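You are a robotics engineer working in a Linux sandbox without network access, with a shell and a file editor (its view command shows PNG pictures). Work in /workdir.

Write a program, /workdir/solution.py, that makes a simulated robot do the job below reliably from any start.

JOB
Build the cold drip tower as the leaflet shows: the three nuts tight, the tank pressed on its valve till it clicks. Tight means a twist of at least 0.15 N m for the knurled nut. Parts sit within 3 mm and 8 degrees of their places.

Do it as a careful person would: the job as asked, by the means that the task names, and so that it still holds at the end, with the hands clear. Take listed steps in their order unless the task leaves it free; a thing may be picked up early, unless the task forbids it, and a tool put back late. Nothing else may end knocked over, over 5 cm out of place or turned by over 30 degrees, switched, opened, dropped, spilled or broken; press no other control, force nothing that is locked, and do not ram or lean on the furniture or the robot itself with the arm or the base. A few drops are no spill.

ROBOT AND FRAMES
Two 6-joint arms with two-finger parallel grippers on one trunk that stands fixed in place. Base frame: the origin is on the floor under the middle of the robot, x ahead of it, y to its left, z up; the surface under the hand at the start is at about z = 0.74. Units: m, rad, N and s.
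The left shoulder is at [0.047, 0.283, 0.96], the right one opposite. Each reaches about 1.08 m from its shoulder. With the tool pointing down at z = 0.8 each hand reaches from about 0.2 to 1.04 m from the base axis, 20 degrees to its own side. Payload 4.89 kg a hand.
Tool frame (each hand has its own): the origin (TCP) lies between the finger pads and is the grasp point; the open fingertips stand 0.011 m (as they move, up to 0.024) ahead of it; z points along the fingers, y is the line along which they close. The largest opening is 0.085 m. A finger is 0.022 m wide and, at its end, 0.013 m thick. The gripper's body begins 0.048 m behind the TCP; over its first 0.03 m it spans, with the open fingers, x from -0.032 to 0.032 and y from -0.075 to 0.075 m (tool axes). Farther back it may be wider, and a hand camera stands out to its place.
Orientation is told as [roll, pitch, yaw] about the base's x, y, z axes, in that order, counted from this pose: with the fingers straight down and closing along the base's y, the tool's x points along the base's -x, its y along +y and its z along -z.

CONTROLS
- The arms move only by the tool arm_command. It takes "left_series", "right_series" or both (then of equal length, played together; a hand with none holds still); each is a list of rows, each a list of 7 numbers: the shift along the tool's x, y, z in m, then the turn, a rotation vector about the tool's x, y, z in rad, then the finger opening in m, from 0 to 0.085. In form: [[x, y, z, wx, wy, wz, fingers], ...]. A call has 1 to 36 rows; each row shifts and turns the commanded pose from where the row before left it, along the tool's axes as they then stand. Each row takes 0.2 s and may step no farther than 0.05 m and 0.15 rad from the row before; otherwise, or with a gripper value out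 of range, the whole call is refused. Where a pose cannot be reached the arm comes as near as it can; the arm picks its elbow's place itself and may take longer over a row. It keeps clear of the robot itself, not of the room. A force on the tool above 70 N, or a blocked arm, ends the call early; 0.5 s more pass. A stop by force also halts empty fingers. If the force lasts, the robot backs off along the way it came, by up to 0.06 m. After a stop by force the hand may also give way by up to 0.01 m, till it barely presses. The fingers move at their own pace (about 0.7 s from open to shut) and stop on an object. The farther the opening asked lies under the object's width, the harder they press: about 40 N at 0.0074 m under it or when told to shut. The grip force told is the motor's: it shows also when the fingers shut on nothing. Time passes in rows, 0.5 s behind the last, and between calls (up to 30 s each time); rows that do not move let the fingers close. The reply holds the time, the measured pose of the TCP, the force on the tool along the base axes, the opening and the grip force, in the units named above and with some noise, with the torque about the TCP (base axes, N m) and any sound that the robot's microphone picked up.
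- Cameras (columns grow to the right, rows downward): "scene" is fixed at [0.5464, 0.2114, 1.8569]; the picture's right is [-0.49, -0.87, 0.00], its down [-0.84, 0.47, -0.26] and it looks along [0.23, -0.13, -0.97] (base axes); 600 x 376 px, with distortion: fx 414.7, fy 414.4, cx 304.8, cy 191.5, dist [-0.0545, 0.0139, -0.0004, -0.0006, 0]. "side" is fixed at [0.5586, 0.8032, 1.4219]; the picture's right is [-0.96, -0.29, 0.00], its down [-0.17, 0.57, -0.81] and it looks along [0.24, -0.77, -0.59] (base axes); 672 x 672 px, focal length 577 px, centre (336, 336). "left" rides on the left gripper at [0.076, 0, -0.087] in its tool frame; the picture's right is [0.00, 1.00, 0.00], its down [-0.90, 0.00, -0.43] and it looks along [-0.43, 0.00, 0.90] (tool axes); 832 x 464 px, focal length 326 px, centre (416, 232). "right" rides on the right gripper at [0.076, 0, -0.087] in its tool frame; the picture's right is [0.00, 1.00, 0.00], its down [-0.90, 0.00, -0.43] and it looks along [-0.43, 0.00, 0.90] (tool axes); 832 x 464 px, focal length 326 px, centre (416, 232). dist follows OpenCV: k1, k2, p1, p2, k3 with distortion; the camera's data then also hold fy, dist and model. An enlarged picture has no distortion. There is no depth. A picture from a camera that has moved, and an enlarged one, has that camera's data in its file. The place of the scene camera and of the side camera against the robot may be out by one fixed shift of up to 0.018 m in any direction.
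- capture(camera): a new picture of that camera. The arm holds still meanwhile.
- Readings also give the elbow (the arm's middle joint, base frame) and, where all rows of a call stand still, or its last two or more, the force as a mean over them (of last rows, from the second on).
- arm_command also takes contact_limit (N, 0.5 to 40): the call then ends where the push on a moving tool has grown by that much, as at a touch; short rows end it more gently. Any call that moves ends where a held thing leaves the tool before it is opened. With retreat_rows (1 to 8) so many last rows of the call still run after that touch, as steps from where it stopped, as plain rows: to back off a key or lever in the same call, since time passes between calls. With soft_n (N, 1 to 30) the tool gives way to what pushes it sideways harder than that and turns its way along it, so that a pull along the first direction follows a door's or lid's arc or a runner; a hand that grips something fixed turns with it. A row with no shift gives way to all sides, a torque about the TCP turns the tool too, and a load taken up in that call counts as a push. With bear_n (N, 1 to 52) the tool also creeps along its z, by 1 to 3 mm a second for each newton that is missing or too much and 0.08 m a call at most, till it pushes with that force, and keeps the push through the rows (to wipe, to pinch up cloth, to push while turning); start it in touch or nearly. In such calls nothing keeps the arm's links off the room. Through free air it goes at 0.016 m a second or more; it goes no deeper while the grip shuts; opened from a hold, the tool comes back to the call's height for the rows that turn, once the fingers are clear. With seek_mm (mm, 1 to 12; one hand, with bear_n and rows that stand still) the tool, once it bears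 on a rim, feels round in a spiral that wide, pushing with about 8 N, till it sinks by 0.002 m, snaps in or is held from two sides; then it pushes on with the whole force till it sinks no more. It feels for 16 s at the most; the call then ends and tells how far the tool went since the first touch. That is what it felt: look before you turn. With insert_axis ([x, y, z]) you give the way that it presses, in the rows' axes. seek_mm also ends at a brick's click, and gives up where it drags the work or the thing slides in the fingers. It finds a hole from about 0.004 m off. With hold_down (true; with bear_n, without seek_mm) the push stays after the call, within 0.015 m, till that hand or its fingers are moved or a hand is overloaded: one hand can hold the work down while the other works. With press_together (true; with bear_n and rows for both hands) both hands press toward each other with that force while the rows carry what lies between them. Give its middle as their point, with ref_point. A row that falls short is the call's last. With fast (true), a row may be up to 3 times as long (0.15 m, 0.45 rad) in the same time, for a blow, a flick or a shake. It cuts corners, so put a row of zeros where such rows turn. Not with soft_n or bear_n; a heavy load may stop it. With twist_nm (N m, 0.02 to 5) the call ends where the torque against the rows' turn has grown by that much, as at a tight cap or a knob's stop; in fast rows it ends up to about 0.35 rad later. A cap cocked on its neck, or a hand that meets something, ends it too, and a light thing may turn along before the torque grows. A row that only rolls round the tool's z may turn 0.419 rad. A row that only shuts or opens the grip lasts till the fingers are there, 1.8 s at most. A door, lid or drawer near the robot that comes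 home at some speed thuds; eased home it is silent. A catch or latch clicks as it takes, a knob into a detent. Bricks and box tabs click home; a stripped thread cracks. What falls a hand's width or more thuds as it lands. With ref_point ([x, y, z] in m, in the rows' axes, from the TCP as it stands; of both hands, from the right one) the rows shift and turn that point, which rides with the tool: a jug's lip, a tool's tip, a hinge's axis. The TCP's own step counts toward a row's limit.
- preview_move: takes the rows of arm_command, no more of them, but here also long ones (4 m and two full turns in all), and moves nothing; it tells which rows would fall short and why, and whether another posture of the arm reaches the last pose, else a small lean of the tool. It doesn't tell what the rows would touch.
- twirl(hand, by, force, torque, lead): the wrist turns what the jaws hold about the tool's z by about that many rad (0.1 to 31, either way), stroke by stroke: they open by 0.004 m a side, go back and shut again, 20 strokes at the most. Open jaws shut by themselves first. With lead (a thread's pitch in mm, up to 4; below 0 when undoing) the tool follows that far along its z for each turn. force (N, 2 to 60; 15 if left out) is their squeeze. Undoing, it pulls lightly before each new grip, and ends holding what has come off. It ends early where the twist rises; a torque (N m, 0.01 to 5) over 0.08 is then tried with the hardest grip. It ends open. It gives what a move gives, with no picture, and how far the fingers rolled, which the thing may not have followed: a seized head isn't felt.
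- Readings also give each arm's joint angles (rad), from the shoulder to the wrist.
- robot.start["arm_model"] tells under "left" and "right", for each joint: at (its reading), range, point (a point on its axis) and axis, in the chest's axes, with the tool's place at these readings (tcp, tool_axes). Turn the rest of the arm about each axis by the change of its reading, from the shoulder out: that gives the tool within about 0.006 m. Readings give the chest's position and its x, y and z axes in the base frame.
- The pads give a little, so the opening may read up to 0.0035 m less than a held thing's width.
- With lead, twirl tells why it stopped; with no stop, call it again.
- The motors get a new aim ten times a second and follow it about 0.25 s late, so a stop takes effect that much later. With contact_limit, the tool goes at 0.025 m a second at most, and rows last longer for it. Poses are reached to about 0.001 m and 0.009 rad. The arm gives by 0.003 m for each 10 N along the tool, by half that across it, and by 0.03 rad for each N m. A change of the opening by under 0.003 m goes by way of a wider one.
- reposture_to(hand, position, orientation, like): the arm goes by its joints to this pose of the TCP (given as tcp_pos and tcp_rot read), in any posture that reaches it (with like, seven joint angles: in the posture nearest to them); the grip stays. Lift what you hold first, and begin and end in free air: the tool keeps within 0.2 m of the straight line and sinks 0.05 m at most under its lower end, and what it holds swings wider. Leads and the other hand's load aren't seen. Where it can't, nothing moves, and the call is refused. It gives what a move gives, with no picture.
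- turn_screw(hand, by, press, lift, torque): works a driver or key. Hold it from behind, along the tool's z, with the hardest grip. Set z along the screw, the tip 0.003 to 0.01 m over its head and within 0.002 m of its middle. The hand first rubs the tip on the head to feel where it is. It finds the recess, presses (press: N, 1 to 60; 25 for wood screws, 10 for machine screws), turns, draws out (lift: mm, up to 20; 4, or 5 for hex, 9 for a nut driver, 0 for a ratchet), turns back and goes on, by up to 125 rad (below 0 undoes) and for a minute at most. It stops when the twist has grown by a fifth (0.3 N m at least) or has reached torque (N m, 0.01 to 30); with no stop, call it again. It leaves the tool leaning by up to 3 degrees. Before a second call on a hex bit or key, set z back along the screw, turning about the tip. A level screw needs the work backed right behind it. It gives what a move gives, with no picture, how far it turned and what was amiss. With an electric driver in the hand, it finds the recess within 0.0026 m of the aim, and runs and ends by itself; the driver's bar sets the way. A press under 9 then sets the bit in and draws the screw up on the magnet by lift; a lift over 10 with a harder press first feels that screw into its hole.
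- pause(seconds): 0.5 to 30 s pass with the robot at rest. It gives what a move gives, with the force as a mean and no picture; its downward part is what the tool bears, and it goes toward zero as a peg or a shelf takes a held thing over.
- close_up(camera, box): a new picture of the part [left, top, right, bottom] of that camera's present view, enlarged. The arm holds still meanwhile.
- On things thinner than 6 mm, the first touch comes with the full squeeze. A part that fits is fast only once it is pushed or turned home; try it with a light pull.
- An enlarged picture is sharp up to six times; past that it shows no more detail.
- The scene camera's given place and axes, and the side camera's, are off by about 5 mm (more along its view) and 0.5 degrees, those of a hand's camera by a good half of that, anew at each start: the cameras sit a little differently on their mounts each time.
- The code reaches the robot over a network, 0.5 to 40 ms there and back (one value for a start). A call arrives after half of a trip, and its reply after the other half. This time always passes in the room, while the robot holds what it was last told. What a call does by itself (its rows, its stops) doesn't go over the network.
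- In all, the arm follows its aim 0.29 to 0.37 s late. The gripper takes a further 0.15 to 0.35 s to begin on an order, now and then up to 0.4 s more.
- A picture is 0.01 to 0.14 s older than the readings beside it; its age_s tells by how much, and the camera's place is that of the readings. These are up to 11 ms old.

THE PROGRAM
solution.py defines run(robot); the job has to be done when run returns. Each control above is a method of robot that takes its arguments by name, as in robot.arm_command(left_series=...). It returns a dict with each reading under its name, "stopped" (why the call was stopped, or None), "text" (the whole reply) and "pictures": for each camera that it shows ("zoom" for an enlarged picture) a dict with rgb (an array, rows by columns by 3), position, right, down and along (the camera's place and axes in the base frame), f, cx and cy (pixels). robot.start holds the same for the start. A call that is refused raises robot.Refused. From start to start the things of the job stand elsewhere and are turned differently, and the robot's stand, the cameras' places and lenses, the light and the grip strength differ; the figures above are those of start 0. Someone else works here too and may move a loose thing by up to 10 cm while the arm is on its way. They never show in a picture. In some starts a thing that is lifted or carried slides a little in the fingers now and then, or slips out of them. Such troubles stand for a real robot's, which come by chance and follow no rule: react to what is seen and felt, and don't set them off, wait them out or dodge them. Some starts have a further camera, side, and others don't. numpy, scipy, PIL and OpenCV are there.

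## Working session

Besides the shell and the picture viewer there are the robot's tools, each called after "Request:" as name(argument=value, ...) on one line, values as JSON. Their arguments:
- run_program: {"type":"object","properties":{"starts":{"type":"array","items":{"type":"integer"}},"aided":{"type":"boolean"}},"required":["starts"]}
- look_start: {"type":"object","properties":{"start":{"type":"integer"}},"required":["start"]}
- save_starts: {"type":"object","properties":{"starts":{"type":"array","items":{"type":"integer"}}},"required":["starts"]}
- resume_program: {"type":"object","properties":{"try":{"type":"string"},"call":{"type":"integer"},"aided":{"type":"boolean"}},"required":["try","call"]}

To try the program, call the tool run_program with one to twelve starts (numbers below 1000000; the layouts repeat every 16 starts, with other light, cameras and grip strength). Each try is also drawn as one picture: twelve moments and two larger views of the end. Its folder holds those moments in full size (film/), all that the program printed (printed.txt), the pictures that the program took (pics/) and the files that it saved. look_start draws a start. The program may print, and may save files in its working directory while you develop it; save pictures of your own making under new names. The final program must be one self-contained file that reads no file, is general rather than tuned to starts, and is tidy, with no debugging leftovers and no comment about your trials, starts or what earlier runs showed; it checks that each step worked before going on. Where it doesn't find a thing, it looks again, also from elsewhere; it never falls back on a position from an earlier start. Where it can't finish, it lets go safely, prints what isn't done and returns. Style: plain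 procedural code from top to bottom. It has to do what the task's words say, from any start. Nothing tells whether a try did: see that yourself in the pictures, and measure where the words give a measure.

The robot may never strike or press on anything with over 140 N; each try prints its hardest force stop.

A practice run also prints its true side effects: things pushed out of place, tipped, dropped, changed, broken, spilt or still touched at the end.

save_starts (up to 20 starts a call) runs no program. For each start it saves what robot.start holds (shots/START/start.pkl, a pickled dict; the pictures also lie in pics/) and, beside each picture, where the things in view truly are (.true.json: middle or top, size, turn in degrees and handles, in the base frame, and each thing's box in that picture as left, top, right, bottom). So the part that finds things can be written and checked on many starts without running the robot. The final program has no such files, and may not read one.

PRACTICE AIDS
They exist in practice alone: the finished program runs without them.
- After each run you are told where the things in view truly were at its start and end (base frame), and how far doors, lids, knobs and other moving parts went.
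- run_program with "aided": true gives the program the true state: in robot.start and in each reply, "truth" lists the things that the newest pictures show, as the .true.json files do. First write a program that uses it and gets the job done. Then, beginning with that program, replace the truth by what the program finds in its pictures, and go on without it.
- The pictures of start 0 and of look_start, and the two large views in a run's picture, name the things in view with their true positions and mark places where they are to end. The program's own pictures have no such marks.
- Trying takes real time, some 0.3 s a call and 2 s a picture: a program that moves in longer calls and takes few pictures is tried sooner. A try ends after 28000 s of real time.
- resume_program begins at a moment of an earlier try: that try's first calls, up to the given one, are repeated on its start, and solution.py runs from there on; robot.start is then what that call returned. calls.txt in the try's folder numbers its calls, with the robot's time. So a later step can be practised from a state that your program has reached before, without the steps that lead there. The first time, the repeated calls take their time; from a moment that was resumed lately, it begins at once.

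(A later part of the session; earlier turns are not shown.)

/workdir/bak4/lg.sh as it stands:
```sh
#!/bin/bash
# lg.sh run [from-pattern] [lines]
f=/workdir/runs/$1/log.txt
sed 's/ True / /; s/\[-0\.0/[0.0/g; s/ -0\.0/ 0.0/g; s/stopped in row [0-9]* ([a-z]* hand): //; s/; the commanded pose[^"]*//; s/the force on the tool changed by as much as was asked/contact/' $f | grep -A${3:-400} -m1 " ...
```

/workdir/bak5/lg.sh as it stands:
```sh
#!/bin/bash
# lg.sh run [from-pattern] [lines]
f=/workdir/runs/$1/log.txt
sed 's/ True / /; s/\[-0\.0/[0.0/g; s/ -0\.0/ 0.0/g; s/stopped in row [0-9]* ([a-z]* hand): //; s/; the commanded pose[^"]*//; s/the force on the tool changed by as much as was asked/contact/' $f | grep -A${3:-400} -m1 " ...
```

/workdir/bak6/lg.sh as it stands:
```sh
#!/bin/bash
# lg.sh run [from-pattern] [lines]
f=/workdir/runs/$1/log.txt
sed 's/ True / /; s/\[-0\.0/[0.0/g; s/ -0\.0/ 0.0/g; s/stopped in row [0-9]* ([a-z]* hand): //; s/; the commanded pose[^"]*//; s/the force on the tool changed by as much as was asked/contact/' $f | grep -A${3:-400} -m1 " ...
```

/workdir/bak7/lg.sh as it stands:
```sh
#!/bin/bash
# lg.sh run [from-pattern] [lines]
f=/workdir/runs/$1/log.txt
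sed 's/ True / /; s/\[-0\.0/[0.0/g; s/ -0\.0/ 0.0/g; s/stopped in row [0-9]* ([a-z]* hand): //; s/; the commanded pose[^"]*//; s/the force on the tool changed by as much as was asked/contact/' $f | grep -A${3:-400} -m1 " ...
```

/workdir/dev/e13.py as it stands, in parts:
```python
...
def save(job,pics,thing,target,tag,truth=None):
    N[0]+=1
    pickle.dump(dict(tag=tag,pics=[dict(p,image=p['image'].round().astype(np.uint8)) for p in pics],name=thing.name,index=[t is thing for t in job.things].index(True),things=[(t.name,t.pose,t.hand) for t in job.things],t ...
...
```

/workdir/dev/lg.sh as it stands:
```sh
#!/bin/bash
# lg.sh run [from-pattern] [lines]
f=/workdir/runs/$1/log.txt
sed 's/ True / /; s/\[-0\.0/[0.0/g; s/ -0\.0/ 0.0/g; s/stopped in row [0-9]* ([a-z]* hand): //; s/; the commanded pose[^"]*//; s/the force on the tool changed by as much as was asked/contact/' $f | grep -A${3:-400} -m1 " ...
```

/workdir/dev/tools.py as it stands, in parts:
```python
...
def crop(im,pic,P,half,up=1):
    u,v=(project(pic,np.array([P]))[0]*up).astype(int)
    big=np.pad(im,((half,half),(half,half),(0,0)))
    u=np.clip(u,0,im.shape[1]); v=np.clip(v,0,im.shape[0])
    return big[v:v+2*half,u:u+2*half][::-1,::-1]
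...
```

Request:
run_program(starts=[264,265,266,267,268,269,270,271,272,273,274,275], aided=true)

```text
start 264: the program ran to its end; ended at 1641 s after 709 calls; force stops 0; side effects: none; picture: runs/038_start264/film.png
truly, at the start (base frame, m): tower base middle [0.811, 0.115, 0.757], turned -90.0 degrees; dark leg middle [0.928, -0.085, 0.807], turned -90.0 degrees; pale leg middle [0.866, -0.085, 0.798], turned -90.0 degrees; dark leg middle [0.928, -0.165, 0.807], turned -90.0 degrees; pale leg middle [0.866, -0.165, 0.798], turned -90.0 degrees; dark leg middle [0.928, -0.245, 0.807], turned -90.0 degrees; pale leg middle [0.866, -0.245, 0.798], turned -90.0 degrees; dark deck middle [0.875, 0.43, 0.766], turned -90.0 degrees; pale deck middle [0.725, 0.43, 0.766], turned -90.0 degrees; coffee carafe middle [0.953, -0.363, 0.778], turned -92.0 degrees; filter cup middle [0.752, -0.068, 0.778], turned 1.0 degrees; filter sieve middle [0.737, 0.002, 0.767], turned 152.0 degrees; shower plate middle [0.676, 0.207, 0.751], turned 60.0 degrees; drip valve middle [0.799, -0.002, 0.761], turned -147.0 degrees; tank lid middle [0.813, -0.331, 0.751], turned -79.0 degrees; knurled nut middle [0.928, 0.203, 0.748], turned 20.0 degrees
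truly, at the end (base frame, m): tower base middle [0.788, 0.14, 0.757], turned -90.0 degrees; dark leg middle [0.828, 0.14, 0.822], turned -93.0 degrees; pale leg middle [0.828, 0.141, 0.924], turned -97.0 degrees; dark leg middle [0.752, 0.192, 0.822], turned -94.0 degrees; pale leg middle [0.752, 0.192, 0.923], turned -98.0 degrees; dark leg middle [0.752, 0.088, 0.822], turned -94.0 degrees; pale leg middle [0.752, 0.088, 0.923], turned -98.0 degrees; dark deck middle [0.789, 0.14, 0.865], turned -90.0 degrees; pale deck middle [0.79, 0.139, 0.96], turned -89.0 degrees; coffee carafe middle [0.773, 0.141, 0.798], turned -63.0 degrees; filter cup middle [0.772, 0.14, 0.878], turned 16.0 degrees; filter sieve middle [0.772, 0.14, 0.876], turned 173.0 degrees; shower plate middle [0.771, 0.14, 0.916], turned 60.0 degrees; drip valve middle [0.773, 0.139, 0.966], turned -177.0 degrees; tank lid middle [0.772, 0.139, 1.061], turned -49.0 degrees; knurled nut middle [0.752, 0.192, 0.973], turned 69.0 degrees
The base is in place.
The carafe is in place.
The dark leg is in place.
The dark leg is in place.
The dark leg is in place.
The dark deck is in place.
The cup is in place.
The sieve is in place.
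The plate is in place.
The pale leg is in place.
The pale leg is in place.
The pale leg is in place.
The pale deck is in place.
The nut is in place.
The nut is in place.
The nut is in place.
The valve is in place.
The tank is in place.
The lid is in place.

start 265: the program ran to its end; ended at 1896 s after 879 calls; force stops 0; side effects: none; picture: runs/038_start265/film.png
truly, at the start (base frame, m): tower base middle [0.811, 0.015, 0.757], turned -90.0 degrees; dark leg middle [0.928, -0.185, 0.807], turned -90.0 degrees; pale leg middle [0.866, -0.185, 0.798], turned -90.0 degrees; dark leg middle [0.928, -0.265, 0.807], turned -90.0 degrees; pale leg middle [0.866, -0.265, 0.798], turned -90.0 degrees; dark leg middle [0.928, -0.345, 0.807], turned -90.0 degrees; pale leg middle [0.866, -0.345, 0.798], turned -90.0 degrees; dark deck middle [0.859, 0.343, 0.766], turned -90.0 degrees; pale deck middle [0.709, 0.343, 0.766], turned -90.0 degrees; coffee carafe middle [1.071, -0.241, 0.778], turned 30.0 degrees; filter cup middle [0.959, 0.001, 0.773], turned -106.0 degrees; filter sieve middle [0.862, -0.108, 0.767], turned 126.0 degrees; shower plate middle [0.823, 0.134, 0.751], turned -96.0 degrees; drip valve middle [1.001, -0.441, 0.761], turned -141.0 degrees; tank lid middle [0.674, -0.041, 0.751], turned -129.0 degrees; knurled nut middle [0.723, 0.139, 0.748], turned -15.0 degrees
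truly, at the end (base frame, m): tower base middle [0.765, -0.04, 0.757], turned -90.0 degrees; dark leg middle [0.806, -0.04, 0.822], turned -93.0 degrees; pale leg middle [0.806, -0.04, 0.923], turned -7.0 degrees; dark leg middle [0.729, 0.012, 0.822], turned -93.0 degrees; pale leg middle [0.729, 0.012, 0.923], turned -96.0 degrees; dark leg middle [0.73, -0.092, 0.822], turned -94.0 degrees; pale leg middle [0.73, -0.092, 0.923], turned -98.0 degrees; dark deck middle [0.767, -0.04, 0.865], turned -90.0 degrees; pale deck middle [0.767, -0.041, 0.96], turned -89.0 degrees; coffee carafe middle [0.749, -0.041, 0.798], turned 16.0 degrees; filter cup middle [0.75, -0.04, 0.878], turned -25.0 degrees; filter sieve middle [0.749, -0.041, 0.876], turned 32.0 degrees; shower plate middle [0.749, -0.04, 0.916], turned -110.0 degrees; drip valve middle [0.75, -0.041, 0.966], turned -110.0 degrees; tank lid middle [0.749, -0.04, 1.061], turned -129.0 degrees; knurled nut middle [0.729, 0.012, 0.973], turned -61.0 degrees
The base is in place.
The carafe is in place.
The dark leg is in place.
The dark leg is in place.
The dark leg is in place.
The dark deck is in place.
The cup is in place.
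The sieve is in place.
The plate is in place.
The pale leg is in place.
The pale leg is in place.
The pale leg is in place.
The pale deck is in place.
The nut is in place.
The nut is in place.
The nut is in place.
The valve is in place.
The tank is in place.
The lid is in place.

start 266: the program ran to its end; ended at 1718 s after 753 calls; force stops 0; side effects: none; picture: runs/038_start266/film.png
truly, at the start (base frame, m): tower base middle [0.975, -0.002, 0.757], turned 13.0 degrees; dark leg middle [0.907, -0.178, 0.807], turned -90.0 degrees; pale leg middle [0.845, -0.177, 0.798], turned -90.0 degrees; dark leg middle [0.907, -0.258, 0.807], turned -90.0 degrees; pale leg middle [0.845, -0.257, 0.798], turned -90.0 degrees; dark leg middle [0.906, -0.338, 0.807], turned -90.0 degrees; pale leg middle [0.844, -0.337, 0.798], turned -90.0 degrees; dark deck middle [0.875, 0.33, 0.766], turned -90.0 degrees; pale deck middle [0.688, 0.108, 0.751], turned -92.0 degrees; coffee carafe middle [0.771, -0.49, 0.778], turned -16.0 degrees; filter cup middle [1.04, -0.3, 0.773], turned 50.0 degrees; filter sieve middle [0.752, -0.196, 0.772], turned 64.0 degrees; shower plate middle [0.661, -0.019, 0.751], turned -39.0 degrees; drip valve middle [0.892, -0.443, 0.761], turned -104.0 degrees; tank lid middle [0.668, -0.341, 0.756], turned -90.0 degrees; knurled nut middle [0.942, 0.13, 0.748], turned 133.0 degrees
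truly, at the end (base frame, m): tower base middle [0.774, -0.041, 0.757], turned -90.0 degrees; dark leg middle [0.814, -0.041, 0.822], turned -94.0 degrees; pale leg middle [0.814, -0.04, 0.924], turned -8.0 degrees; dark leg middle [0.739, 0.011, 0.822], turned -94.0 degrees; pale leg middle [0.739, 0.011, 0.923], turned -99.0 degrees; dark leg middle [0.738, -0.093, 0.822], turned -94.0 degrees; pale leg middle [0.738, -0.093, 0.923], turned -98.0 degrees; dark deck middle [0.776, -0.041, 0.865], turned -90.0 degrees; pale deck middle [0.775, -0.04, 0.96], turned -90.0 degrees; coffee carafe middle [0.759, -0.04, 0.798], turned 13.0 degrees; filter cup middle [0.758, -0.04, 0.878], turned 65.0 degrees; filter sieve middle [0.757, -0.04, 0.876], turned 36.0 degrees; shower plate middle [0.757, -0.04, 0.917], turned -24.0 degrees; drip valve middle [0.757, -0.04, 0.966], turned -76.0 degrees; tank lid middle [0.757, -0.039, 1.061], turned -75.0 degrees; knurled nut middle [0.739, 0.011, 0.973], turned 88.0 degrees
The base is in place.
The carafe is in place.
The dark leg is in place.
The dark leg is in place.
The dark leg is in place.
The dark deck is in place.
The cup is in place.
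The sieve is in place.
The plate is in place.
The pale leg is in place.
The pale leg is in place.
The pale leg is in place.
The pale deck is in place.
The nut is in place.
The nut is in place.
The nut is in place.
The valve is in place.
The tank is in place.
The lid is in place.

start 267: the program ran to its end; ended at 1842 s after 795 calls; force stops 0; side effects: none; picture: runs/038_start267/film.png
truly, at the start (base frame, m): tower base middle [0.768, 0.075, 0.757], turned 6.0 degrees; dark leg middle [0.928, -0.085, 0.807], turned -90.0 degrees; pale leg middle [0.866, -0.085, 0.798], turned -90.0 degrees; dark leg middle [0.928, -0.165, 0.807], turned -90.0 degrees; pale leg middle [0.866, -0.165, 0.798], turned -90.0 degrees; dark leg middle [0.928, -0.245, 0.807], turned -90.0 degrees; pale leg middle [0.866, -0.245, 0.798], turned -90.0 degrees; dark deck middle [0.875, 0.43, 0.766], turned -90.0 degrees; pale deck middle [0.725, 0.43, 0.766], turned -90.0 degrees; coffee carafe middle [0.785, -0.253, 0.783], turned -90.0 degrees; filter cup middle [0.695, -0.246, 0.778], turned -171.0 degrees; filter sieve middle [0.797, -0.09, 0.772], turned 26.0 degrees; shower plate middle [0.757, 0.236, 0.751], turned 178.0 degrees; drip valve middle [0.904, -0.304, 0.761], turned -50.0 degrees; tank lid middle [0.707, -0.351, 0.751], turned -23.0 degrees; knurled nut middle [0.728, 0.308, 0.753], turned 47.0 degrees
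truly, at the end (base frame, m): tower base middle [0.8, 0.091, 0.757], turned -90.0 degrees; dark leg middle [0.84, 0.091, 0.822], turned -93.0 degrees; pale leg middle [0.84, 0.092, 0.923], turned -97.0 degrees; dark leg middle [0.764, 0.143, 0.822], turned -94.0 degrees; pale leg middle [0.764, 0.143, 0.924], turned -98.0 degrees; dark leg middle [0.764, 0.039, 0.822], turned -93.0 degrees; pale leg middle [0.764, 0.039, 0.923], turned -97.0 degrees; dark deck middle [0.801, 0.091, 0.865], turned -90.0 degrees; pale deck middle [0.8, 0.091, 0.96], turned -90.0 degrees; coffee carafe middle [0.784, 0.091, 0.798], turned 106.0 degrees; filter cup middle [0.784, 0.091, 0.878], turned -141.0 degrees; filter sieve middle [0.783, 0.09, 0.876], turned 39.0 degrees; shower plate middle [0.783, 0.092, 0.916], turned -151.0 degrees; drip valve middle [0.784, 0.092, 0.966], turned 66.0 degrees; tank lid middle [0.784, 0.091, 1.061], turned 9.0 degrees; knurled nut middle [0.764, 0.039, 0.973], turned 2.0 degrees
The base is in place.
The carafe is in place.
The dark leg is in place.
The dark leg is in place.
The dark leg is in place.
The dark deck is in place.
The cup is in place.
The sieve is in place.
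The plate is in place.
The pale leg is in place.
The pale leg is in place.
The pale leg is in place.
The pale deck is in place.
The nut is in place.
The nut is in place.
The nut is in place.
The valve is in place.
The tank is in place.
The lid is in place.

start 268: the program ran to its end; ended at 526 s after 250 calls; force stops 0; side effects: none; picture: runs/038_start268/film.png
truly, at the start (base frame, m): tower base middle [0.811, 0.015, 0.757], turned -90.0 degrees; dark leg middle [0.928, -0.185, 0.807], turned -90.0 degrees; pale leg middle [0.866, -0.185, 0.798], turned -90.0 degrees; dark leg middle [0.928, -0.265, 0.807], turned -90.0 degrees; pale leg middle [0.866, -0.265, 0.798], turned -90.0 degrees; dark leg middle [0.928, -0.345, 0.807], turned -90.0 degrees; pale leg middle [0.866, -0.345, 0.798], turned -90.0 degrees; dark deck middle [0.866, 0.333, 0.766], turned -92.0 degrees; pale deck middle [0.716, 0.338, 0.766], turned -92.0 degrees; coffee carafe middle [1.115, -0.379, 0.778], turned -117.0 degrees; filter cup middle [0.682, -0.061, 0.773], turned -37.0 degrees; filter sieve middle [0.897, -0.516, 0.767], turned -74.0 degrees; shower plate middle [0.68, 0.201, 0.756], turned -61.0 degrees; drip valve middle [0.962, 0.047, 0.761], turned -73.0 degrees; tank lid middle [0.772, -0.268, 0.756], turned -160.0 degrees; knurled nut middle [1.027, 0.065, 0.748], turned 31.0 degrees
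truly, at the end (base frame, m): tower base middle [0.776, 0.069, 0.757], turned -90.0 degrees; dark leg middle [0.816, 0.069, 0.822], turned -90.0 degrees; pale leg middle [0.866, -0.185, 0.798], turned -90.0 degrees; dark leg middle [0.74, 0.121, 0.822], turned -90.0 degrees; pale leg middle [0.866, -0.265, 0.798], turned -90.0 degrees; dark leg middle [0.74, 0.017, 0.822], turned -90.0 degrees; pale leg middle [0.866, -0.345, 0.798], turned -90.0 degrees; dark deck middle [0.828, 0.19, 0.759], turned -88.0 degrees; pale deck middle [0.716, 0.338, 0.766], turned -92.0 degrees; coffee carafe middle [0.76, 0.069, 0.798], turned -132.0 degrees; filter cup middle [0.682, -0.061, 0.773], turned -37.0 degrees; filter sieve middle [0.897, -0.516, 0.767], turned -74.0 degrees; shower plate middle [0.68, 0.201, 0.756], turned -61.0 degrees; drip valve middle [0.962, 0.047, 0.761], turned -73.0 degrees; tank lid middle [0.772, -0.268, 0.756], turned -160.0 degrees; knurled nut middle [1.027, 0.065, 0.748], turned 31.0 degrees
The base is in place.
The carafe is in place.
The dark leg is in place.
The dark leg is in place.
The dark leg is in place.
Stopped: the dark deck is nowhere to be seen. Not in place: dark deck, pale deck, pale leg, pale leg, pale leg, cup, tank, lid, valve, nut, nut, nut, plate, sieve

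start 269: the program ran to its end; ended at 1035 s after 554 calls; force stops 0; side effects: none; picture: runs/038_start269/film.png
truly, at the start (base frame, m): tower base middle [0.679, 0.014, 0.757], turned 95.0 degrees; dark leg middle [0.928, -0.185, 0.807], turned -90.0 degrees; pale leg middle [0.866, -0.185, 0.798], turned -90.0 degrees; dark leg middle [0.928, -0.265, 0.807], turned -90.0 degrees; pale leg middle [0.866, -0.265, 0.798], turned -90.0 degrees; dark leg middle [0.928, -0.345, 0.807], turned -90.0 degrees; pale leg middle [0.866, -0.345, 0.798], turned -90.0 degrees; dark deck middle [0.875, 0.33, 0.766], turned -90.0 degrees; pale deck middle [0.725, 0.33, 0.766], turned -90.0 degrees; coffee carafe middle [0.929, -0.502, 0.778], turned 19.0 degrees; filter cup middle [0.819, 0.012, 0.773], turned 162.0 degrees; filter sieve middle [0.661, -0.449, 0.767], turned -167.0 degrees; shower plate middle [0.863, 0.095, 0.751], turned -89.0 degrees; drip valve middle [0.77, -0.458, 0.761], turned 161.0 degrees; tank lid middle [1.115, -0.306, 0.751], turned -101.0 degrees; knurled nut middle [0.845, -0.066, 0.748], turned 113.0 degrees
truly, at the end (base frame, m): tower base middle [0.75, -0.018, 0.757], turned -90.0 degrees; dark leg middle [0.79, -0.018, 0.822], turned -90.0 degrees; pale leg middle [0.79, -0.018, 0.923], turned -90.0 degrees; dark leg middle [0.714, 0.033, 0.822], turned -90.0 degrees; pale leg middle [0.714, 0.034, 0.923], turned -90.0 degrees; dark leg middle [0.714, -0.07, 0.822], turned -90.0 degrees; pale leg middle [0.714, -0.07, 0.924], turned -88.0 degrees; dark deck middle [0.751, -0.018, 0.865], turned -90.0 degrees; pale deck middle [0.806, 0.247, 0.76], turned -84.0 degrees; coffee carafe middle [0.735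, -0.018, 0.798], turned 49.0 degrees; filter cup middle [0.733, -0.018, 0.878], turned 162.0 degrees; filter sieve middle [0.733, -0.018, 0.876], turned -138.0 degrees; shower plate middle [0.733, -0.019, 0.917], turned -104.0 degrees; drip valve middle [0.77, -0.458, 0.761], turned 161.0 degrees; tank lid middle [1.115, -0.306, 0.751], turned -101.0 degrees; knurled nut middle [0.845, -0.066, 0.748], turned 113.0 degrees
The base is in place.
The carafe is in place.
The dark leg is in place.
The dark leg is in place.
The dark leg is in place.
The dark deck is in place.
The cup is in place.
The sieve is in place.
The plate is in place.
The pale leg is in place.
The pale leg is in place.
The pale leg is in place.
Stopped: the pale deck is nowhere to be seen. Not in place: pale deck, tank, lid, valve, nut, nut, nut

start 270: the program ran to its end; ended at 1790 s after 774 calls; force stops 0; side effects: none; picture: runs/038_start270/film.png
truly, at the start (base frame, m): tower base middle [0.815, 0.025, 0.757], turned -99.0 degrees; dark leg middle [0.928, -0.185, 0.807], turned -90.0 degrees; pale leg middle [0.866, -0.185, 0.798], turned -90.0 degrees; dark leg middle [0.928, -0.265, 0.807], turned -90.0 degrees; pale leg middle [0.866, -0.265, 0.798], turned -90.0 degrees; dark leg middle [0.928, -0.345, 0.807], turned -90.0 degrees; pale leg middle [0.866, -0.345, 0.798], turned -90.0 degrees; dark deck middle [0.875, 0.33, 0.766], turned -90.0 degrees; pale deck middle [0.725, 0.33, 0.766], turned -90.0 degrees; coffee carafe middle [0.673, -0.063, 0.778], turned -114.0 degrees; filter cup middle [0.977, -0.039, 0.773], turned -173.0 degrees; filter sieve middle [0.62, -0.338, 0.767], turned 172.0 degrees; shower plate middle [0.672, 0.106, 0.751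], turned -6.0 degrees; drip valve middle [0.79, -0.449, 0.761], turned -57.0 degrees; tank lid middle [0.744, -0.259, 0.756], turned -87.0 degrees; knurled nut middle [0.634, 0.037, 0.748], turned -97.0 degrees
truly, at the end (base frame, m): tower base middle [0.775, 0.045, 0.757], turned -90.0 degrees; dark leg middle [0.816, 0.045, 0.822], turned -94.0 degrees; pale leg middle [0.815, 0.045, 0.924], turned -97.0 degrees; dark leg middle [0.74, 0.096, 0.822], turned -94.0 degrees; pale leg middle [0.74, 0.096, 0.923], turned -98.0 degrees; dark leg middle [0.74, -0.007, 0.822], turned -94.0 degrees; pale leg middle [0.74, -0.007, 0.923], turned -98.0 degrees; dark deck middle [0.777, 0.045, 0.865], turned -90.0 degrees; pale deck middle [0.778, 0.045, 0.96], turned -89.0 degrees; coffee carafe middle [0.76, 0.044, 0.798], turned -99.0 degrees; filter cup middle [0.76, 0.044, 0.878], turned -158.0 degrees; filter sieve middle [0.76, 0.045, 0.876], turned -159.0 degrees; shower plate middle [0.76, 0.045, 0.916], turned 39.0 degrees; drip valve middle [0.76, 0.044, 0.966], turned -14.0 degrees; tank lid middle [0.76, 0.044, 1.061], turned -53.0 degrees; knurled nut middle [0.815, 0.045, 0.973], turned -131.0 degrees
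The base is in place.
The carafe is in place.
The dark leg is in place.
The dark leg is in place.
The dark leg is in place.
The dark deck is in place.
The cup is in place.
The sieve is in place.
The plate is in place.
The pale leg is in place.
The pale leg is in place.
The pale leg is in place.
The pale deck is in place.
The nut is in place.
The nut is in place.
The nut is in place.
The valve is in place.
The tank is in place.
The lid is in place.

start 271: the program ran to its end; ended at 1127 s after 602 calls; force stops 0; side effects: none; picture: runs/038_start271/film.png
truly, at the start (base frame, m): tower base middle [0.842, 0.02, 0.757], turned -89.0 degrees; dark leg middle [0.928, -0.185, 0.807], turned -90.0 degrees; pale leg middle [0.866, -0.185, 0.798], turned -90.0 degrees; dark leg middle [0.928, -0.265, 0.807], turned -90.0 degrees; pale leg middle [0.866, -0.265, 0.798], turned -90.0 degrees; dark leg middle [0.928, -0.345, 0.807], turned -90.0 degrees; pale leg middle [0.866, -0.345, 0.798], turned -90.0 degrees; dark deck middle [0.864, 0.34, 0.766], turned -88.0 degrees; pale deck middle [0.714, 0.333, 0.766], turned -88.0 degrees; coffee carafe middle [1.0, -0.505, 0.778], turned -98.0 degrees; filter cup middle [0.681, -0.311, 0.778], turned -138.0 degrees; filter sieve middle [0.706, -0.451, 0.767], turned 97.0 degrees; shower plate middle [0.652, -0.011, 0.751], turned -68.0 degrees; drip valve middle [0.681, -0.08, 0.761], turned 33.0 degrees; tank lid middle [0.867, -0.472, 0.751], turned -20.0 degrees; knurled nut middle [0.72, 0.022, 0.748], turned -92.0 degrees
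truly, at the end (base frame, m): tower base middle [0.788, 0.08, 0.757], turned -90.0 degrees; dark leg middle [0.828, 0.08, 0.822], turned -91.0 degrees; pale leg middle [0.828, 0.08, 0.923], turned -93.0 degrees; dark leg middle [0.752, 0.132, 0.822], turned -90.0 degrees; pale leg middle [0.752, 0.131, 0.923], turned -91.0 degrees; dark leg middle [0.752, 0.028, 0.822], turned -91.0 degrees; pale leg middle [0.752, 0.028, 0.923], turned -91.0 degrees; dark deck middle [0.79, 0.08, 0.865], turned -90.0 degrees; pale deck middle [0.857, 0.206, 0.759], turned -87.0 degrees; coffee carafe middle [0.772, 0.079, 0.798], turned -49.0 degrees; filter cup middle [0.772, 0.081, 0.878], turned 15.0 degrees; filter sieve middle [0.772, 0.081, 0.876], turned 145.0 degrees; shower plate middle [0.773, 0.081, 0.916], turned -53.0 degrees; drip valve middle [0.681, -0.08, 0.761], turned 33.0 degrees; tank lid middle [0.867, -0.472, 0.751], turned -20.0 degrees; knurled nut middle [0.724, -0.196, 0.753], turned -96.0 degrees
The base is in place.
The carafe is in place.
The dark leg is in place.
The dark leg is in place.
The dark leg is in place.
The dark deck is in place.
The cup is in place.
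The sieve is in place.
The plate is in place.
The pale leg is in place.
The pale leg is in place.
The pale leg is in place.
Stopped: the pale deck is nowhere to be seen. Not in place: pale deck, tank, lid, valve, nut, nut, nut

start 272: the program ran to its end; ended at 1675 s after 719 calls; force stops 0; side effects: none; picture: runs/038_start272/film.png
truly, at the start (base frame, m): tower base middle [0.834, 0.031, 0.757], turned -79.0 degrees; dark leg middle [0.91, -0.179, 0.807], turned -88.0 degrees; pale leg middle [0.848, -0.181, 0.798], turned -88.0 degrees; dark leg middle [0.914, -0.258, 0.807], turned -88.0 degrees; pale leg middle [0.852, -0.261, 0.798], turned -88.0 degrees; dark leg middle [0.917, -0.338, 0.807], turned -88.0 degrees; pale leg middle [0.855, -0.341, 0.798], turned -88.0 degrees; dark deck middle [0.875, 0.33, 0.766], turned -90.0 degrees; pale deck middle [0.725, 0.33, 0.766], turned -90.0 degrees; coffee carafe middle [0.726, -0.363, 0.783], turned -49.0 degrees; filter cup middle [1.045, -0.066, 0.773], turned -162.0 degrees; filter sieve middle [0.695, -0.001, 0.767], turned -128.0 degrees; shower plate middle [0.64, 0.092, 0.751], turned 161.0 degrees; drip valve middle [0.93, -0.461, 0.761], turned -33.0 degrees; tank lid middle [0.675, -0.27, 0.756], turned 45.0 degrees; knurled nut middle [0.827, 0.209, 0.753], turned 39.0 degrees
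truly, at the end (base frame, m): tower base middle [0.787, 0.08, 0.757], turned -90.0 degrees; dark leg middle [0.828, 0.08, 0.822], turned -93.0 degrees; pale leg middle [0.827, 0.081, 0.924], turned -7.0 degrees; dark leg middle [0.752, 0.132, 0.822], turned -94.0 degrees; pale leg middle [0.752, 0.132, 0.923], turned -99.0 degrees; dark leg middle [0.752, 0.028, 0.822], turned -94.0 degrees; pale leg middle [0.752, 0.028, 0.923], turned -99.0 degrees; dark deck middle [0.789, 0.08, 0.865], turned -90.0 degrees; pale deck middle [0.789, 0.081, 0.96], turned -89.0 degrees; coffee carafe middle [0.772, 0.08, 0.798], turned -19.0 degrees; filter cup middle [0.772, 0.08, 0.878], turned -162.0 degrees; filter sieve middle [0.773, 0.081, 0.876], turned -124.0 degrees; shower plate middle [0.771, 0.081, 0.917], turned 157.0 degrees; drip valve middle [0.772, 0.081, 0.966], turned 13.0 degrees; tank lid middle [0.771, 0.082, 1.061], turned 76.0 degrees; knurled nut middle [0.752, 0.132, 0.973], turned 48.0 degrees
The base is in place.
The carafe is in place.
The dark leg is in place.
The dark leg is in place.
The dark leg is in place.
The dark deck is in place.
The cup is in place.
The sieve is in place.
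The plate is in place.
The pale leg is in place.
The pale leg is in place.
The pale leg is in place.
The pale deck is in place.
The nut is in place.
The nut is in place.
The nut is in place.
The valve is in place.
The tank is in place.
The lid is in place.

start 273: the program ran to its end; ended at 230 s after 77 calls; force stops 0; side effects: none; picture: runs/038_start273/film.png
truly, at the start (base frame, m): tower base middle [0.842, 0.03, 0.757], turned 147.0 degrees; dark leg middle [0.928, -0.135, 0.807], turned -90.0 degrees; pale leg middle [0.866, -0.135, 0.798], turned -90.0 degrees; dark leg middle [0.928, -0.215, 0.807], turned -90.0 degrees; pale leg middle [0.866, -0.215, 0.798], turned -90.0 degrees; dark leg middle [0.928, -0.295, 0.807], turned -90.0 degrees; pale leg middle [0.866, -0.295, 0.798], turned -90.0 degrees; dark deck middle [0.875, 0.38, 0.766], turned -90.0 degrees; pale deck middle [0.725, 0.38, 0.766], turned -90.0 degrees; coffee carafe middle [1.026, -0.245, 0.778], turned -41.0 degrees; filter cup middle [0.669, -0.299, 0.778], turned 75.0 degrees; filter sieve middle [0.61, -0.095, 0.767], turned 139.0 degrees; shower plate middle [0.803, 0.19, 0.751], turned 149.0 degrees; drip valve middle [0.984, 0.01, 0.761], turned -30.0 degrees; tank lid middle [0.779, -0.304, 0.756], turned 7.0 degrees; knurled nut middle [0.971, 0.287, 0.75], turned 44.0 degrees
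truly, at the end (base frame, m): tower base middle [0.842, 0.03, 0.757], turned 147.0 degrees; dark leg middle [0.928, -0.135, 0.807], turned -90.0 degrees; pale leg middle [0.866, -0.135, 0.798], turned -90.0 degrees; dark leg middle [0.928, -0.215, 0.807], turned -90.0 degrees; pale leg middle [0.866, -0.215, 0.798], turned -90.0 degrees; dark leg middle [0.928, -0.295, 0.807], turned -90.0 degrees; pale leg middle [0.866, -0.295, 0.798], turned -90.0 degrees; dark deck middle [0.875, 0.38, 0.766], turned -90.0 degrees; pale deck middle [0.725, 0.38, 0.766], turned -90.0 degrees; coffee carafe middle [1.026, -0.245, 0.778], turned -41.0 degrees; filter cup middle [0.669, -0.299, 0.778], turned 75.0 degrees; filter sieve middle [0.61, -0.095, 0.767], turned 139.0 degrees; shower plate middle [0.803, 0.19, 0.751], turned 149.0 degrees; drip valve middle [0.984, 0.01, 0.761], turned -30.0 degrees; tank lid middle [0.779, -0.304, 0.756], turned 7.0 degrees; knurled nut middle [0.971, 0.287, 0.75], turned 44.0 degrees
Stopped: the carafe is nowhere to be seen. Not in place: base, dark deck, pale deck, dark leg, dark leg, dark leg, pale leg, pale leg, pale leg, cup, carafe, tank, lid, valve, nut, nut, nut, plate, sieve

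start 274: the program ran to its end; ended at 550 s after 260 calls; force stops 0; side effects: none; picture: runs/038_start274/film.png
truly, at the start (base frame, m): tower base middle [0.858, 0.033, 0.757], turned -50.0 degrees; dark leg middle [0.928, -0.185, 0.807], turned -90.0 degrees; pale leg middle [0.866, -0.185, 0.798], turned -90.0 degrees; dark leg middle [0.928, -0.265, 0.807], turned -90.0 degrees; pale leg middle [0.866, -0.265, 0.798], turned -90.0 degrees; dark leg middle [0.928, -0.345, 0.807], turned -90.0 degrees; pale leg middle [0.866, -0.345, 0.798], turned -90.0 degrees; dark deck middle [0.894, 0.325, 0.766], turned -89.0 degrees; pale deck middle [0.745, 0.322, 0.766], turned -89.0 degrees; coffee carafe middle [0.785, -0.353, 0.783], turned -90.0 degrees; filter cup middle [1.099, -0.274, 0.773], turned -12.0 degrees; filter sieve middle [0.814, -0.497, 0.767], turned -57.0 degrees; shower plate middle [0.683, 0.087, 0.751], turned 160.0 degrees; drip valve middle [0.67, -0.094, 0.761], turned 133.0 degrees; tank lid middle [0.724, -0.25, 0.756], turned 37.0 degrees; knurled nut middle [0.68, -0.003, 0.748], turned 11.0 degrees
truly, at the end (base frame, m): tower base middle [0.789, 0.07, 0.757], turned -91.0 degrees; dark leg middle [0.829, 0.07, 0.822], turned -91.0 degrees; pale leg middle [0.866, -0.185, 0.798], turned -90.0 degrees; dark leg middle [0.754, 0.123, 0.822], turned -91.0 degrees; pale leg middle [0.866, -0.265, 0.798], turned -90.0 degrees; dark leg middle [0.753, 0.019, 0.822], turned -91.0 degrees; pale leg middle [0.866, -0.345, 0.798], turned -90.0 degrees; dark deck middle [0.841, 0.171, 0.761], turned -81.0 degrees; pale deck middle [0.745, 0.322, 0.766], turned -89.0 degrees; coffee carafe middle [0.773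, 0.071, 0.798], turned -61.0 degrees; filter cup middle [1.099, -0.274, 0.773], turned -12.0 degrees; filter sieve middle [0.814, -0.497, 0.767], turned -57.0 degrees; shower plate middle [0.724, -0.448, 0.751], turned 133.0 degrees; drip valve middle [0.67, -0.094, 0.761], turned 133.0 degrees; tank lid middle [0.724, -0.25, 0.756], turned 37.0 degrees; knurled nut middle [0.68, -0.003, 0.748], turned 11.0 degrees
The base is in place.
The carafe is in place.
The dark leg is in place.
The dark leg is in place.
The dark leg is in place.
Stopped: the dark deck is nowhere to be seen. Not in place: dark deck, pale deck, pale leg, pale leg, pale leg, cup, tank, lid, valve, nut, nut, nut, plate, sieve

start 275: the program ran to its end; ended at 396 s after 220 calls; force stops 0; side effects: none; picture: runs/038_start275/film.png
truly, at the start (base frame, m): tower base middle [0.842, 0.006, 0.757], turned 160.0 degrees; dark leg middle [0.928, -0.185, 0.807], turned -90.0 degrees; pale leg middle [0.866, -0.185, 0.798], turned -90.0 degrees; dark leg middle [0.928, -0.265, 0.807], turned -90.0 degrees; pale leg middle [0.866, -0.265, 0.798], turned -90.0 degrees; dark leg middle [0.928, -0.345, 0.807], turned -90.0 degrees; pale leg middle [0.866, -0.345, 0.798], turned -90.0 degrees; dark deck middle [0.875, 0.33, 0.766], turned -90.0 degrees; pale deck middle [0.725, 0.33, 0.766], turned -90.0 degrees; coffee carafe middle [0.774, -0.285, 0.783], turned 19.0 degrees; filter cup middle [1.032, -0.421, 0.773], turned 152.0 degrees; filter sieve middle [0.788, -0.505, 0.767], turned 34.0 degrees; shower plate middle [0.738, 0.207, 0.756], turned 127.0 degrees; drip valve middle [0.682, -0.006, 0.761], turned -151.0 degrees; tank lid middle [0.641, -0.429,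 0.751], turned -149.0 degrees; knurled nut middle [0.798, 0.142, 0.748], turned -89.0 degrees
truly, at the end (base frame, m): tower base middle [0.787, 0.068, 0.757], turned -90.0 degrees; dark leg middle [0.827, 0.068, 0.822], turned -89.0 degrees; pale leg middle [0.866, -0.185, 0.798], turned -90.0 degrees; dark leg middle [0.751, 0.12, 0.822], turned -89.0 degrees; pale leg middle [0.866, -0.265, 0.798], turned -90.0 degrees; dark leg middle [0.752, 0.016, 0.822], turned -90.0 degrees; pale leg middle [0.866, -0.345, 0.798], turned -90.0 degrees; dark deck middle [0.783, 0.068, 0.889], turned -90.0 degrees; pale deck middle [0.725, 0.33, 0.766], turned -90.0 degrees; coffee carafe middle [0.772, 0.069, 0.798], turned 45.0 degrees; filter cup middle [1.032, -0.421, 0.773], turned 152.0 degrees; filter sieve middle [0.788, -0.505, 0.767], turned 34.0 degrees; shower plate middle [0.738, 0.207, 0.756], turned 127.0 degrees; drip valve middle [0.682, -0.006, 0.761], turned -151.0 degrees; tank lid middle [0.641, -0.429, 0.751], turned -149.0 degrees; knurled nut middle [0.724, -0.196, 0.753], turned -156.0 degrees
The base is in place.
The carafe is in place.
The dark leg is in place.
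The dark leg is in place.
The dark leg is in place.
Stopped: the dark deck does not go into its place. Not in place: dark deck, pale deck, pale leg, pale leg, pale leg, cup, tank, lid, valve, nut, nut, nut, plate, sieve
```

```bash
cd /workdir; for s in 264 265 266 267 270 272; do echo == $s; grep "DROP\|look_again\|left the tool'\|=> False\|pick False" runs/038_start$s/log.txt | grep -v travel | cut -c1-150; done; echo == 273; cat runs/038_start273/log.txt | cut -c1-200; echo == 275; dev/lg.sh 038_start275 "MOVE dark deck" 40 170
```

```text
== 264
 391   DROP sieve [749.2 0.8 846.9] y-21.6 l4.4
 432   look_again sieve s93 s71 s81 s82 [748.0 -2.4 740.5] y-0.0 l0.1
 533   look_again plate p3 p4 p93 p72 p78 p76 [668.8 156.5 740.5] y0.0 l0.3
 778   DROP nut [902.2 329.0 867.5] y43.6 l10.9
 824   look_again nut n72 n76 n79 n77 [902.4 330.0 745.1] y0.0 l1.3
== 265
 394   look_again cup c7 c10 c88 c76 c82 c83 [904.2 3.3 739.6] y-0.0 l0.1
 418   DROP cup [884.2 7.1 858.6] y0.5 l0.5
 460   look_again cup c89 c89 c83 c97 [883.5 9.2 739.4] y-0.0 l0.3
 599   look_again sieve s50 s41 s49 s39 s92 s74 s85 s76 [883.7 35.3 759.0] y84.0 l103.7
 599   => False sieve [883.7 35.3 759.0] y84.0 l103.7 seat [133.5 75.4 -90.2]
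 599   => False sieve [883.7 35.3 759.0] y84.0 l103.7 seat [135.7 -452.7 14.0]
 599   => False sieve [883.7 35.3 759.0] y84.0 l103.7 seat [255.7 -104.7 19.0]
 599   => False sieve [883.7 35.3 759.0] y84.0 l103.7 seat [99.7 459.3 19.0]
 599   => False sieve [883.7 35.3 759.0] y84.0 l103.7 seat [87.7 519.3 19.0]
 599   => False sieve [883.7 35.3 759.0] y84.0 l103.7 seat [51.7 -200.7 14.0]
 599   => False sieve [883.7 35.3 759.0] y84.0 l103.7 seat [99.7 387.3 14.0]
 599   => False sieve [883.7 35.3 759.0] y84.0 l103.7 seat [207.7 387.3 14.0]
 599   => False sieve [883.7 35.3 759.0] y84.0 l103.7 seat [39.7 471.3 19.0]
 599   => False sieve [883.7 35.3 759.0] y84.0 l103.7 seat [-8.3 -428.7 -5.0]
 638   => False sieve [748.0 488.0 769.0] y2.6 l104.0 seat [-2.2 528.1 -80.2]
 652   pick False left tilt 42 w12  gap 0.0242 0.0
 666   pick False left tilt 41 w12  gap 0.0241 0.0
 678   pick False left tilt 43 w12  gap 0.0239 0.0
 691   pick False left tilt 42 w12  gap 0.0241 0.0
 704   pick False left tilt 40 w12  gap 0.0241 0.1
 718   pick False left tilt 43 w12  gap 0.0239 0.0
 988   DROP pale deck [756.8 313.0 804.6] y-88.6 l1.9
1031   look_again pale deck p94 p68 p98 p99 [755.0 311.6 760.9] y-86.7 l0.3
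== 266
 515   DROP plate [666.2 1.8 770.2] y0.3 l0.8
 557   look_again plate p94 p58 p80 p75 [668.8 9.5 739.9] y0.0 l0.1
 815   pick False left tilt 15 w24  gap 0.0336 0.2
1560   DROP tank [823.8 129.4 905.9] y7.2 l1.9
1613   look_again tank t85 t76 t84 t94 [825.8 129.3 738.9] y-0.0 l0.5
== 267
 115   DROP carafe [782.0 -125.7 848.1] y12.6 l6.0
 163   look_again carafe c50 c61 c78 c82 [736.0 -168.1 772.8] y104.4 l90.4
 163   => False carafe [736.0 -168.1 772.8] y104.4 l90.4 seat [-48.0 -260.1 12.9]
1101   look_again nut n1 n9 n90 n71 n78 n87 [662.3 121.2 739.7] y-0.0 l1.2
1597   DROP valve [884.0 -182.9 859.9] y9.1 l0.3
1643   look_again valve v51 v67 v83 v84 [957.2 -126.9 778.3] y24.0 l133.5
1643   => False valve [957.2 -126.9 778.3] y24.0 l133.5 seat [174.2 -219.1 -166.5]
1643   => False valve [957.2 -126.9 778.3] y24.0 l133.5 seat [233.2 -2.9 33.3]
1643   => False valve [957.2 -126.9 778.3] y24.0 l133.5 seat [233.2 57.1 33.3]
1643   => False valve [957.2 -126.9 778.3] y24.0 l133.5 seat [233.2 333.1 38.3]
1643   => False valve [957.2 -126.9 778.3] y24.0 l133.5 seat [173.2 9.1 33.3]
1643   => False valve [957.2 -126.9 778.3] y24.0 l133.5 seat [173.2 69.1 33.3]
1643   => False valve [957.2 -126.9 778.3] y24.0 l133.5 seat [173.2 297.1 38.3]
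1643   => False valve [957.2 -126.9 778.3] y24.0 l133.5 seat [269.2 -434.9 33.3]
1643   => False valve [957.2 -126.9 778.3] y24.0 l133.5 seat [149.2 189.1 38.3]
== 270
 400   DROP sieve [663.7 -342.0 772.9] y-0.0 l0.4
 572   look_again sieve s51 s54 s51 s72 s55 s24 s28 s19 s62 s35 s44 s34 s58 s34 s35 s42 s37 s52 s14 s14 s17 s43 s68 s85 s72 [655.4 -314.8 763.2] y-45.
 572   => False sieve [655.4 -314.8 763.2] y-45.6 l110.7 seat [-104.7 -358.6 -85.6]
 917   DROP nut [664.1 -40.7 788.3] y-2.7 l0.9
 958   look_again nut n86 n79 n83 n86 [669.2 -52.0 739.4] y-0.0 l1.4
1190   pick False left tilt 31 w24  gap 0.0339 0.0
== 272
 475   DROP plate [659.0 84.9 835.0] y-0.1 l0.1
 518   look_again plate p96 p58 p79 p73 [659.0 85.2 739.7] y0.0 l0.3
1518   DROP tank [751.0 -102.2 879.7] y2.9 l0.1
1569   look_again tank t88 t74 t81 t86 [750.6 -102.1 739.3] y0.0 l0.4
== 273
 230 END cpu 162
== 275
 365 == MOVE dark deck [858.6 330.5 761.6] y-90.1 l0.2 to [771.5 68.7 859.9] y-89.5 l0.0
 372   hover d95 d96 d [-1.1 -0.3 0.0] l0.2 TRUE[0.4 -0.2 -0.6] y-90 l0
 383   pick left tilt 0 w48  gap 0.0462 30.0
 388     ! travel failed left [771.2 113.6 914.0] None
 388   => False dark deck [764.7 68.1 892.6] y-89.8 l0.2 seat [-6.7 -0.6 32.8]
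 388   STATE 216 dark deck
 388 == MOVE dark deck [764.7 68.1 892.6] y-89.8 l0.2 to [892.0 -472.0 740.0] y-89.8 l0.0
 388   => False dark deck [764.7 68.1 892.6] y-89.8 l0.2 seat [-127.3 540.1 152.6]
 396 END cpu 85
```

```bash
cd /workdir; python3 - <<'E'
from PIL import Image
import glob
ims=[]
for s in (268,269,271,274):
    im=Image.open(f'runs/038_start{s}/film.png'); ims.append(im.crop((0,600,1280,1000)))
W=Image.new('RGB',(1280,800))
for k,im in enumerate(ims): W.paste(im.crop((0,0,640,400)),((k%2)*640,(k//2)*400))
W.save('pics/m1.png')
E
for s in 268 269 271 274; do grep "DROP" runs/038_start$s/log.txt; done
```

```text
 345   DROP dark deck [811.2 184.5 907.9] y-86.6 l0.2
 822   DROP pale deck [789.7 249.4 853.4] y-85.4 l2.9
 371   DROP cup [782.9 -82.1 867.8] y18.4 l0.1
 939   DROP pale deck [853.2 217.2 1004.5] y-86.0 l3.7
 335   DROP dark deck [819.1 157.8 919.0] y-86.0 l0.3
```

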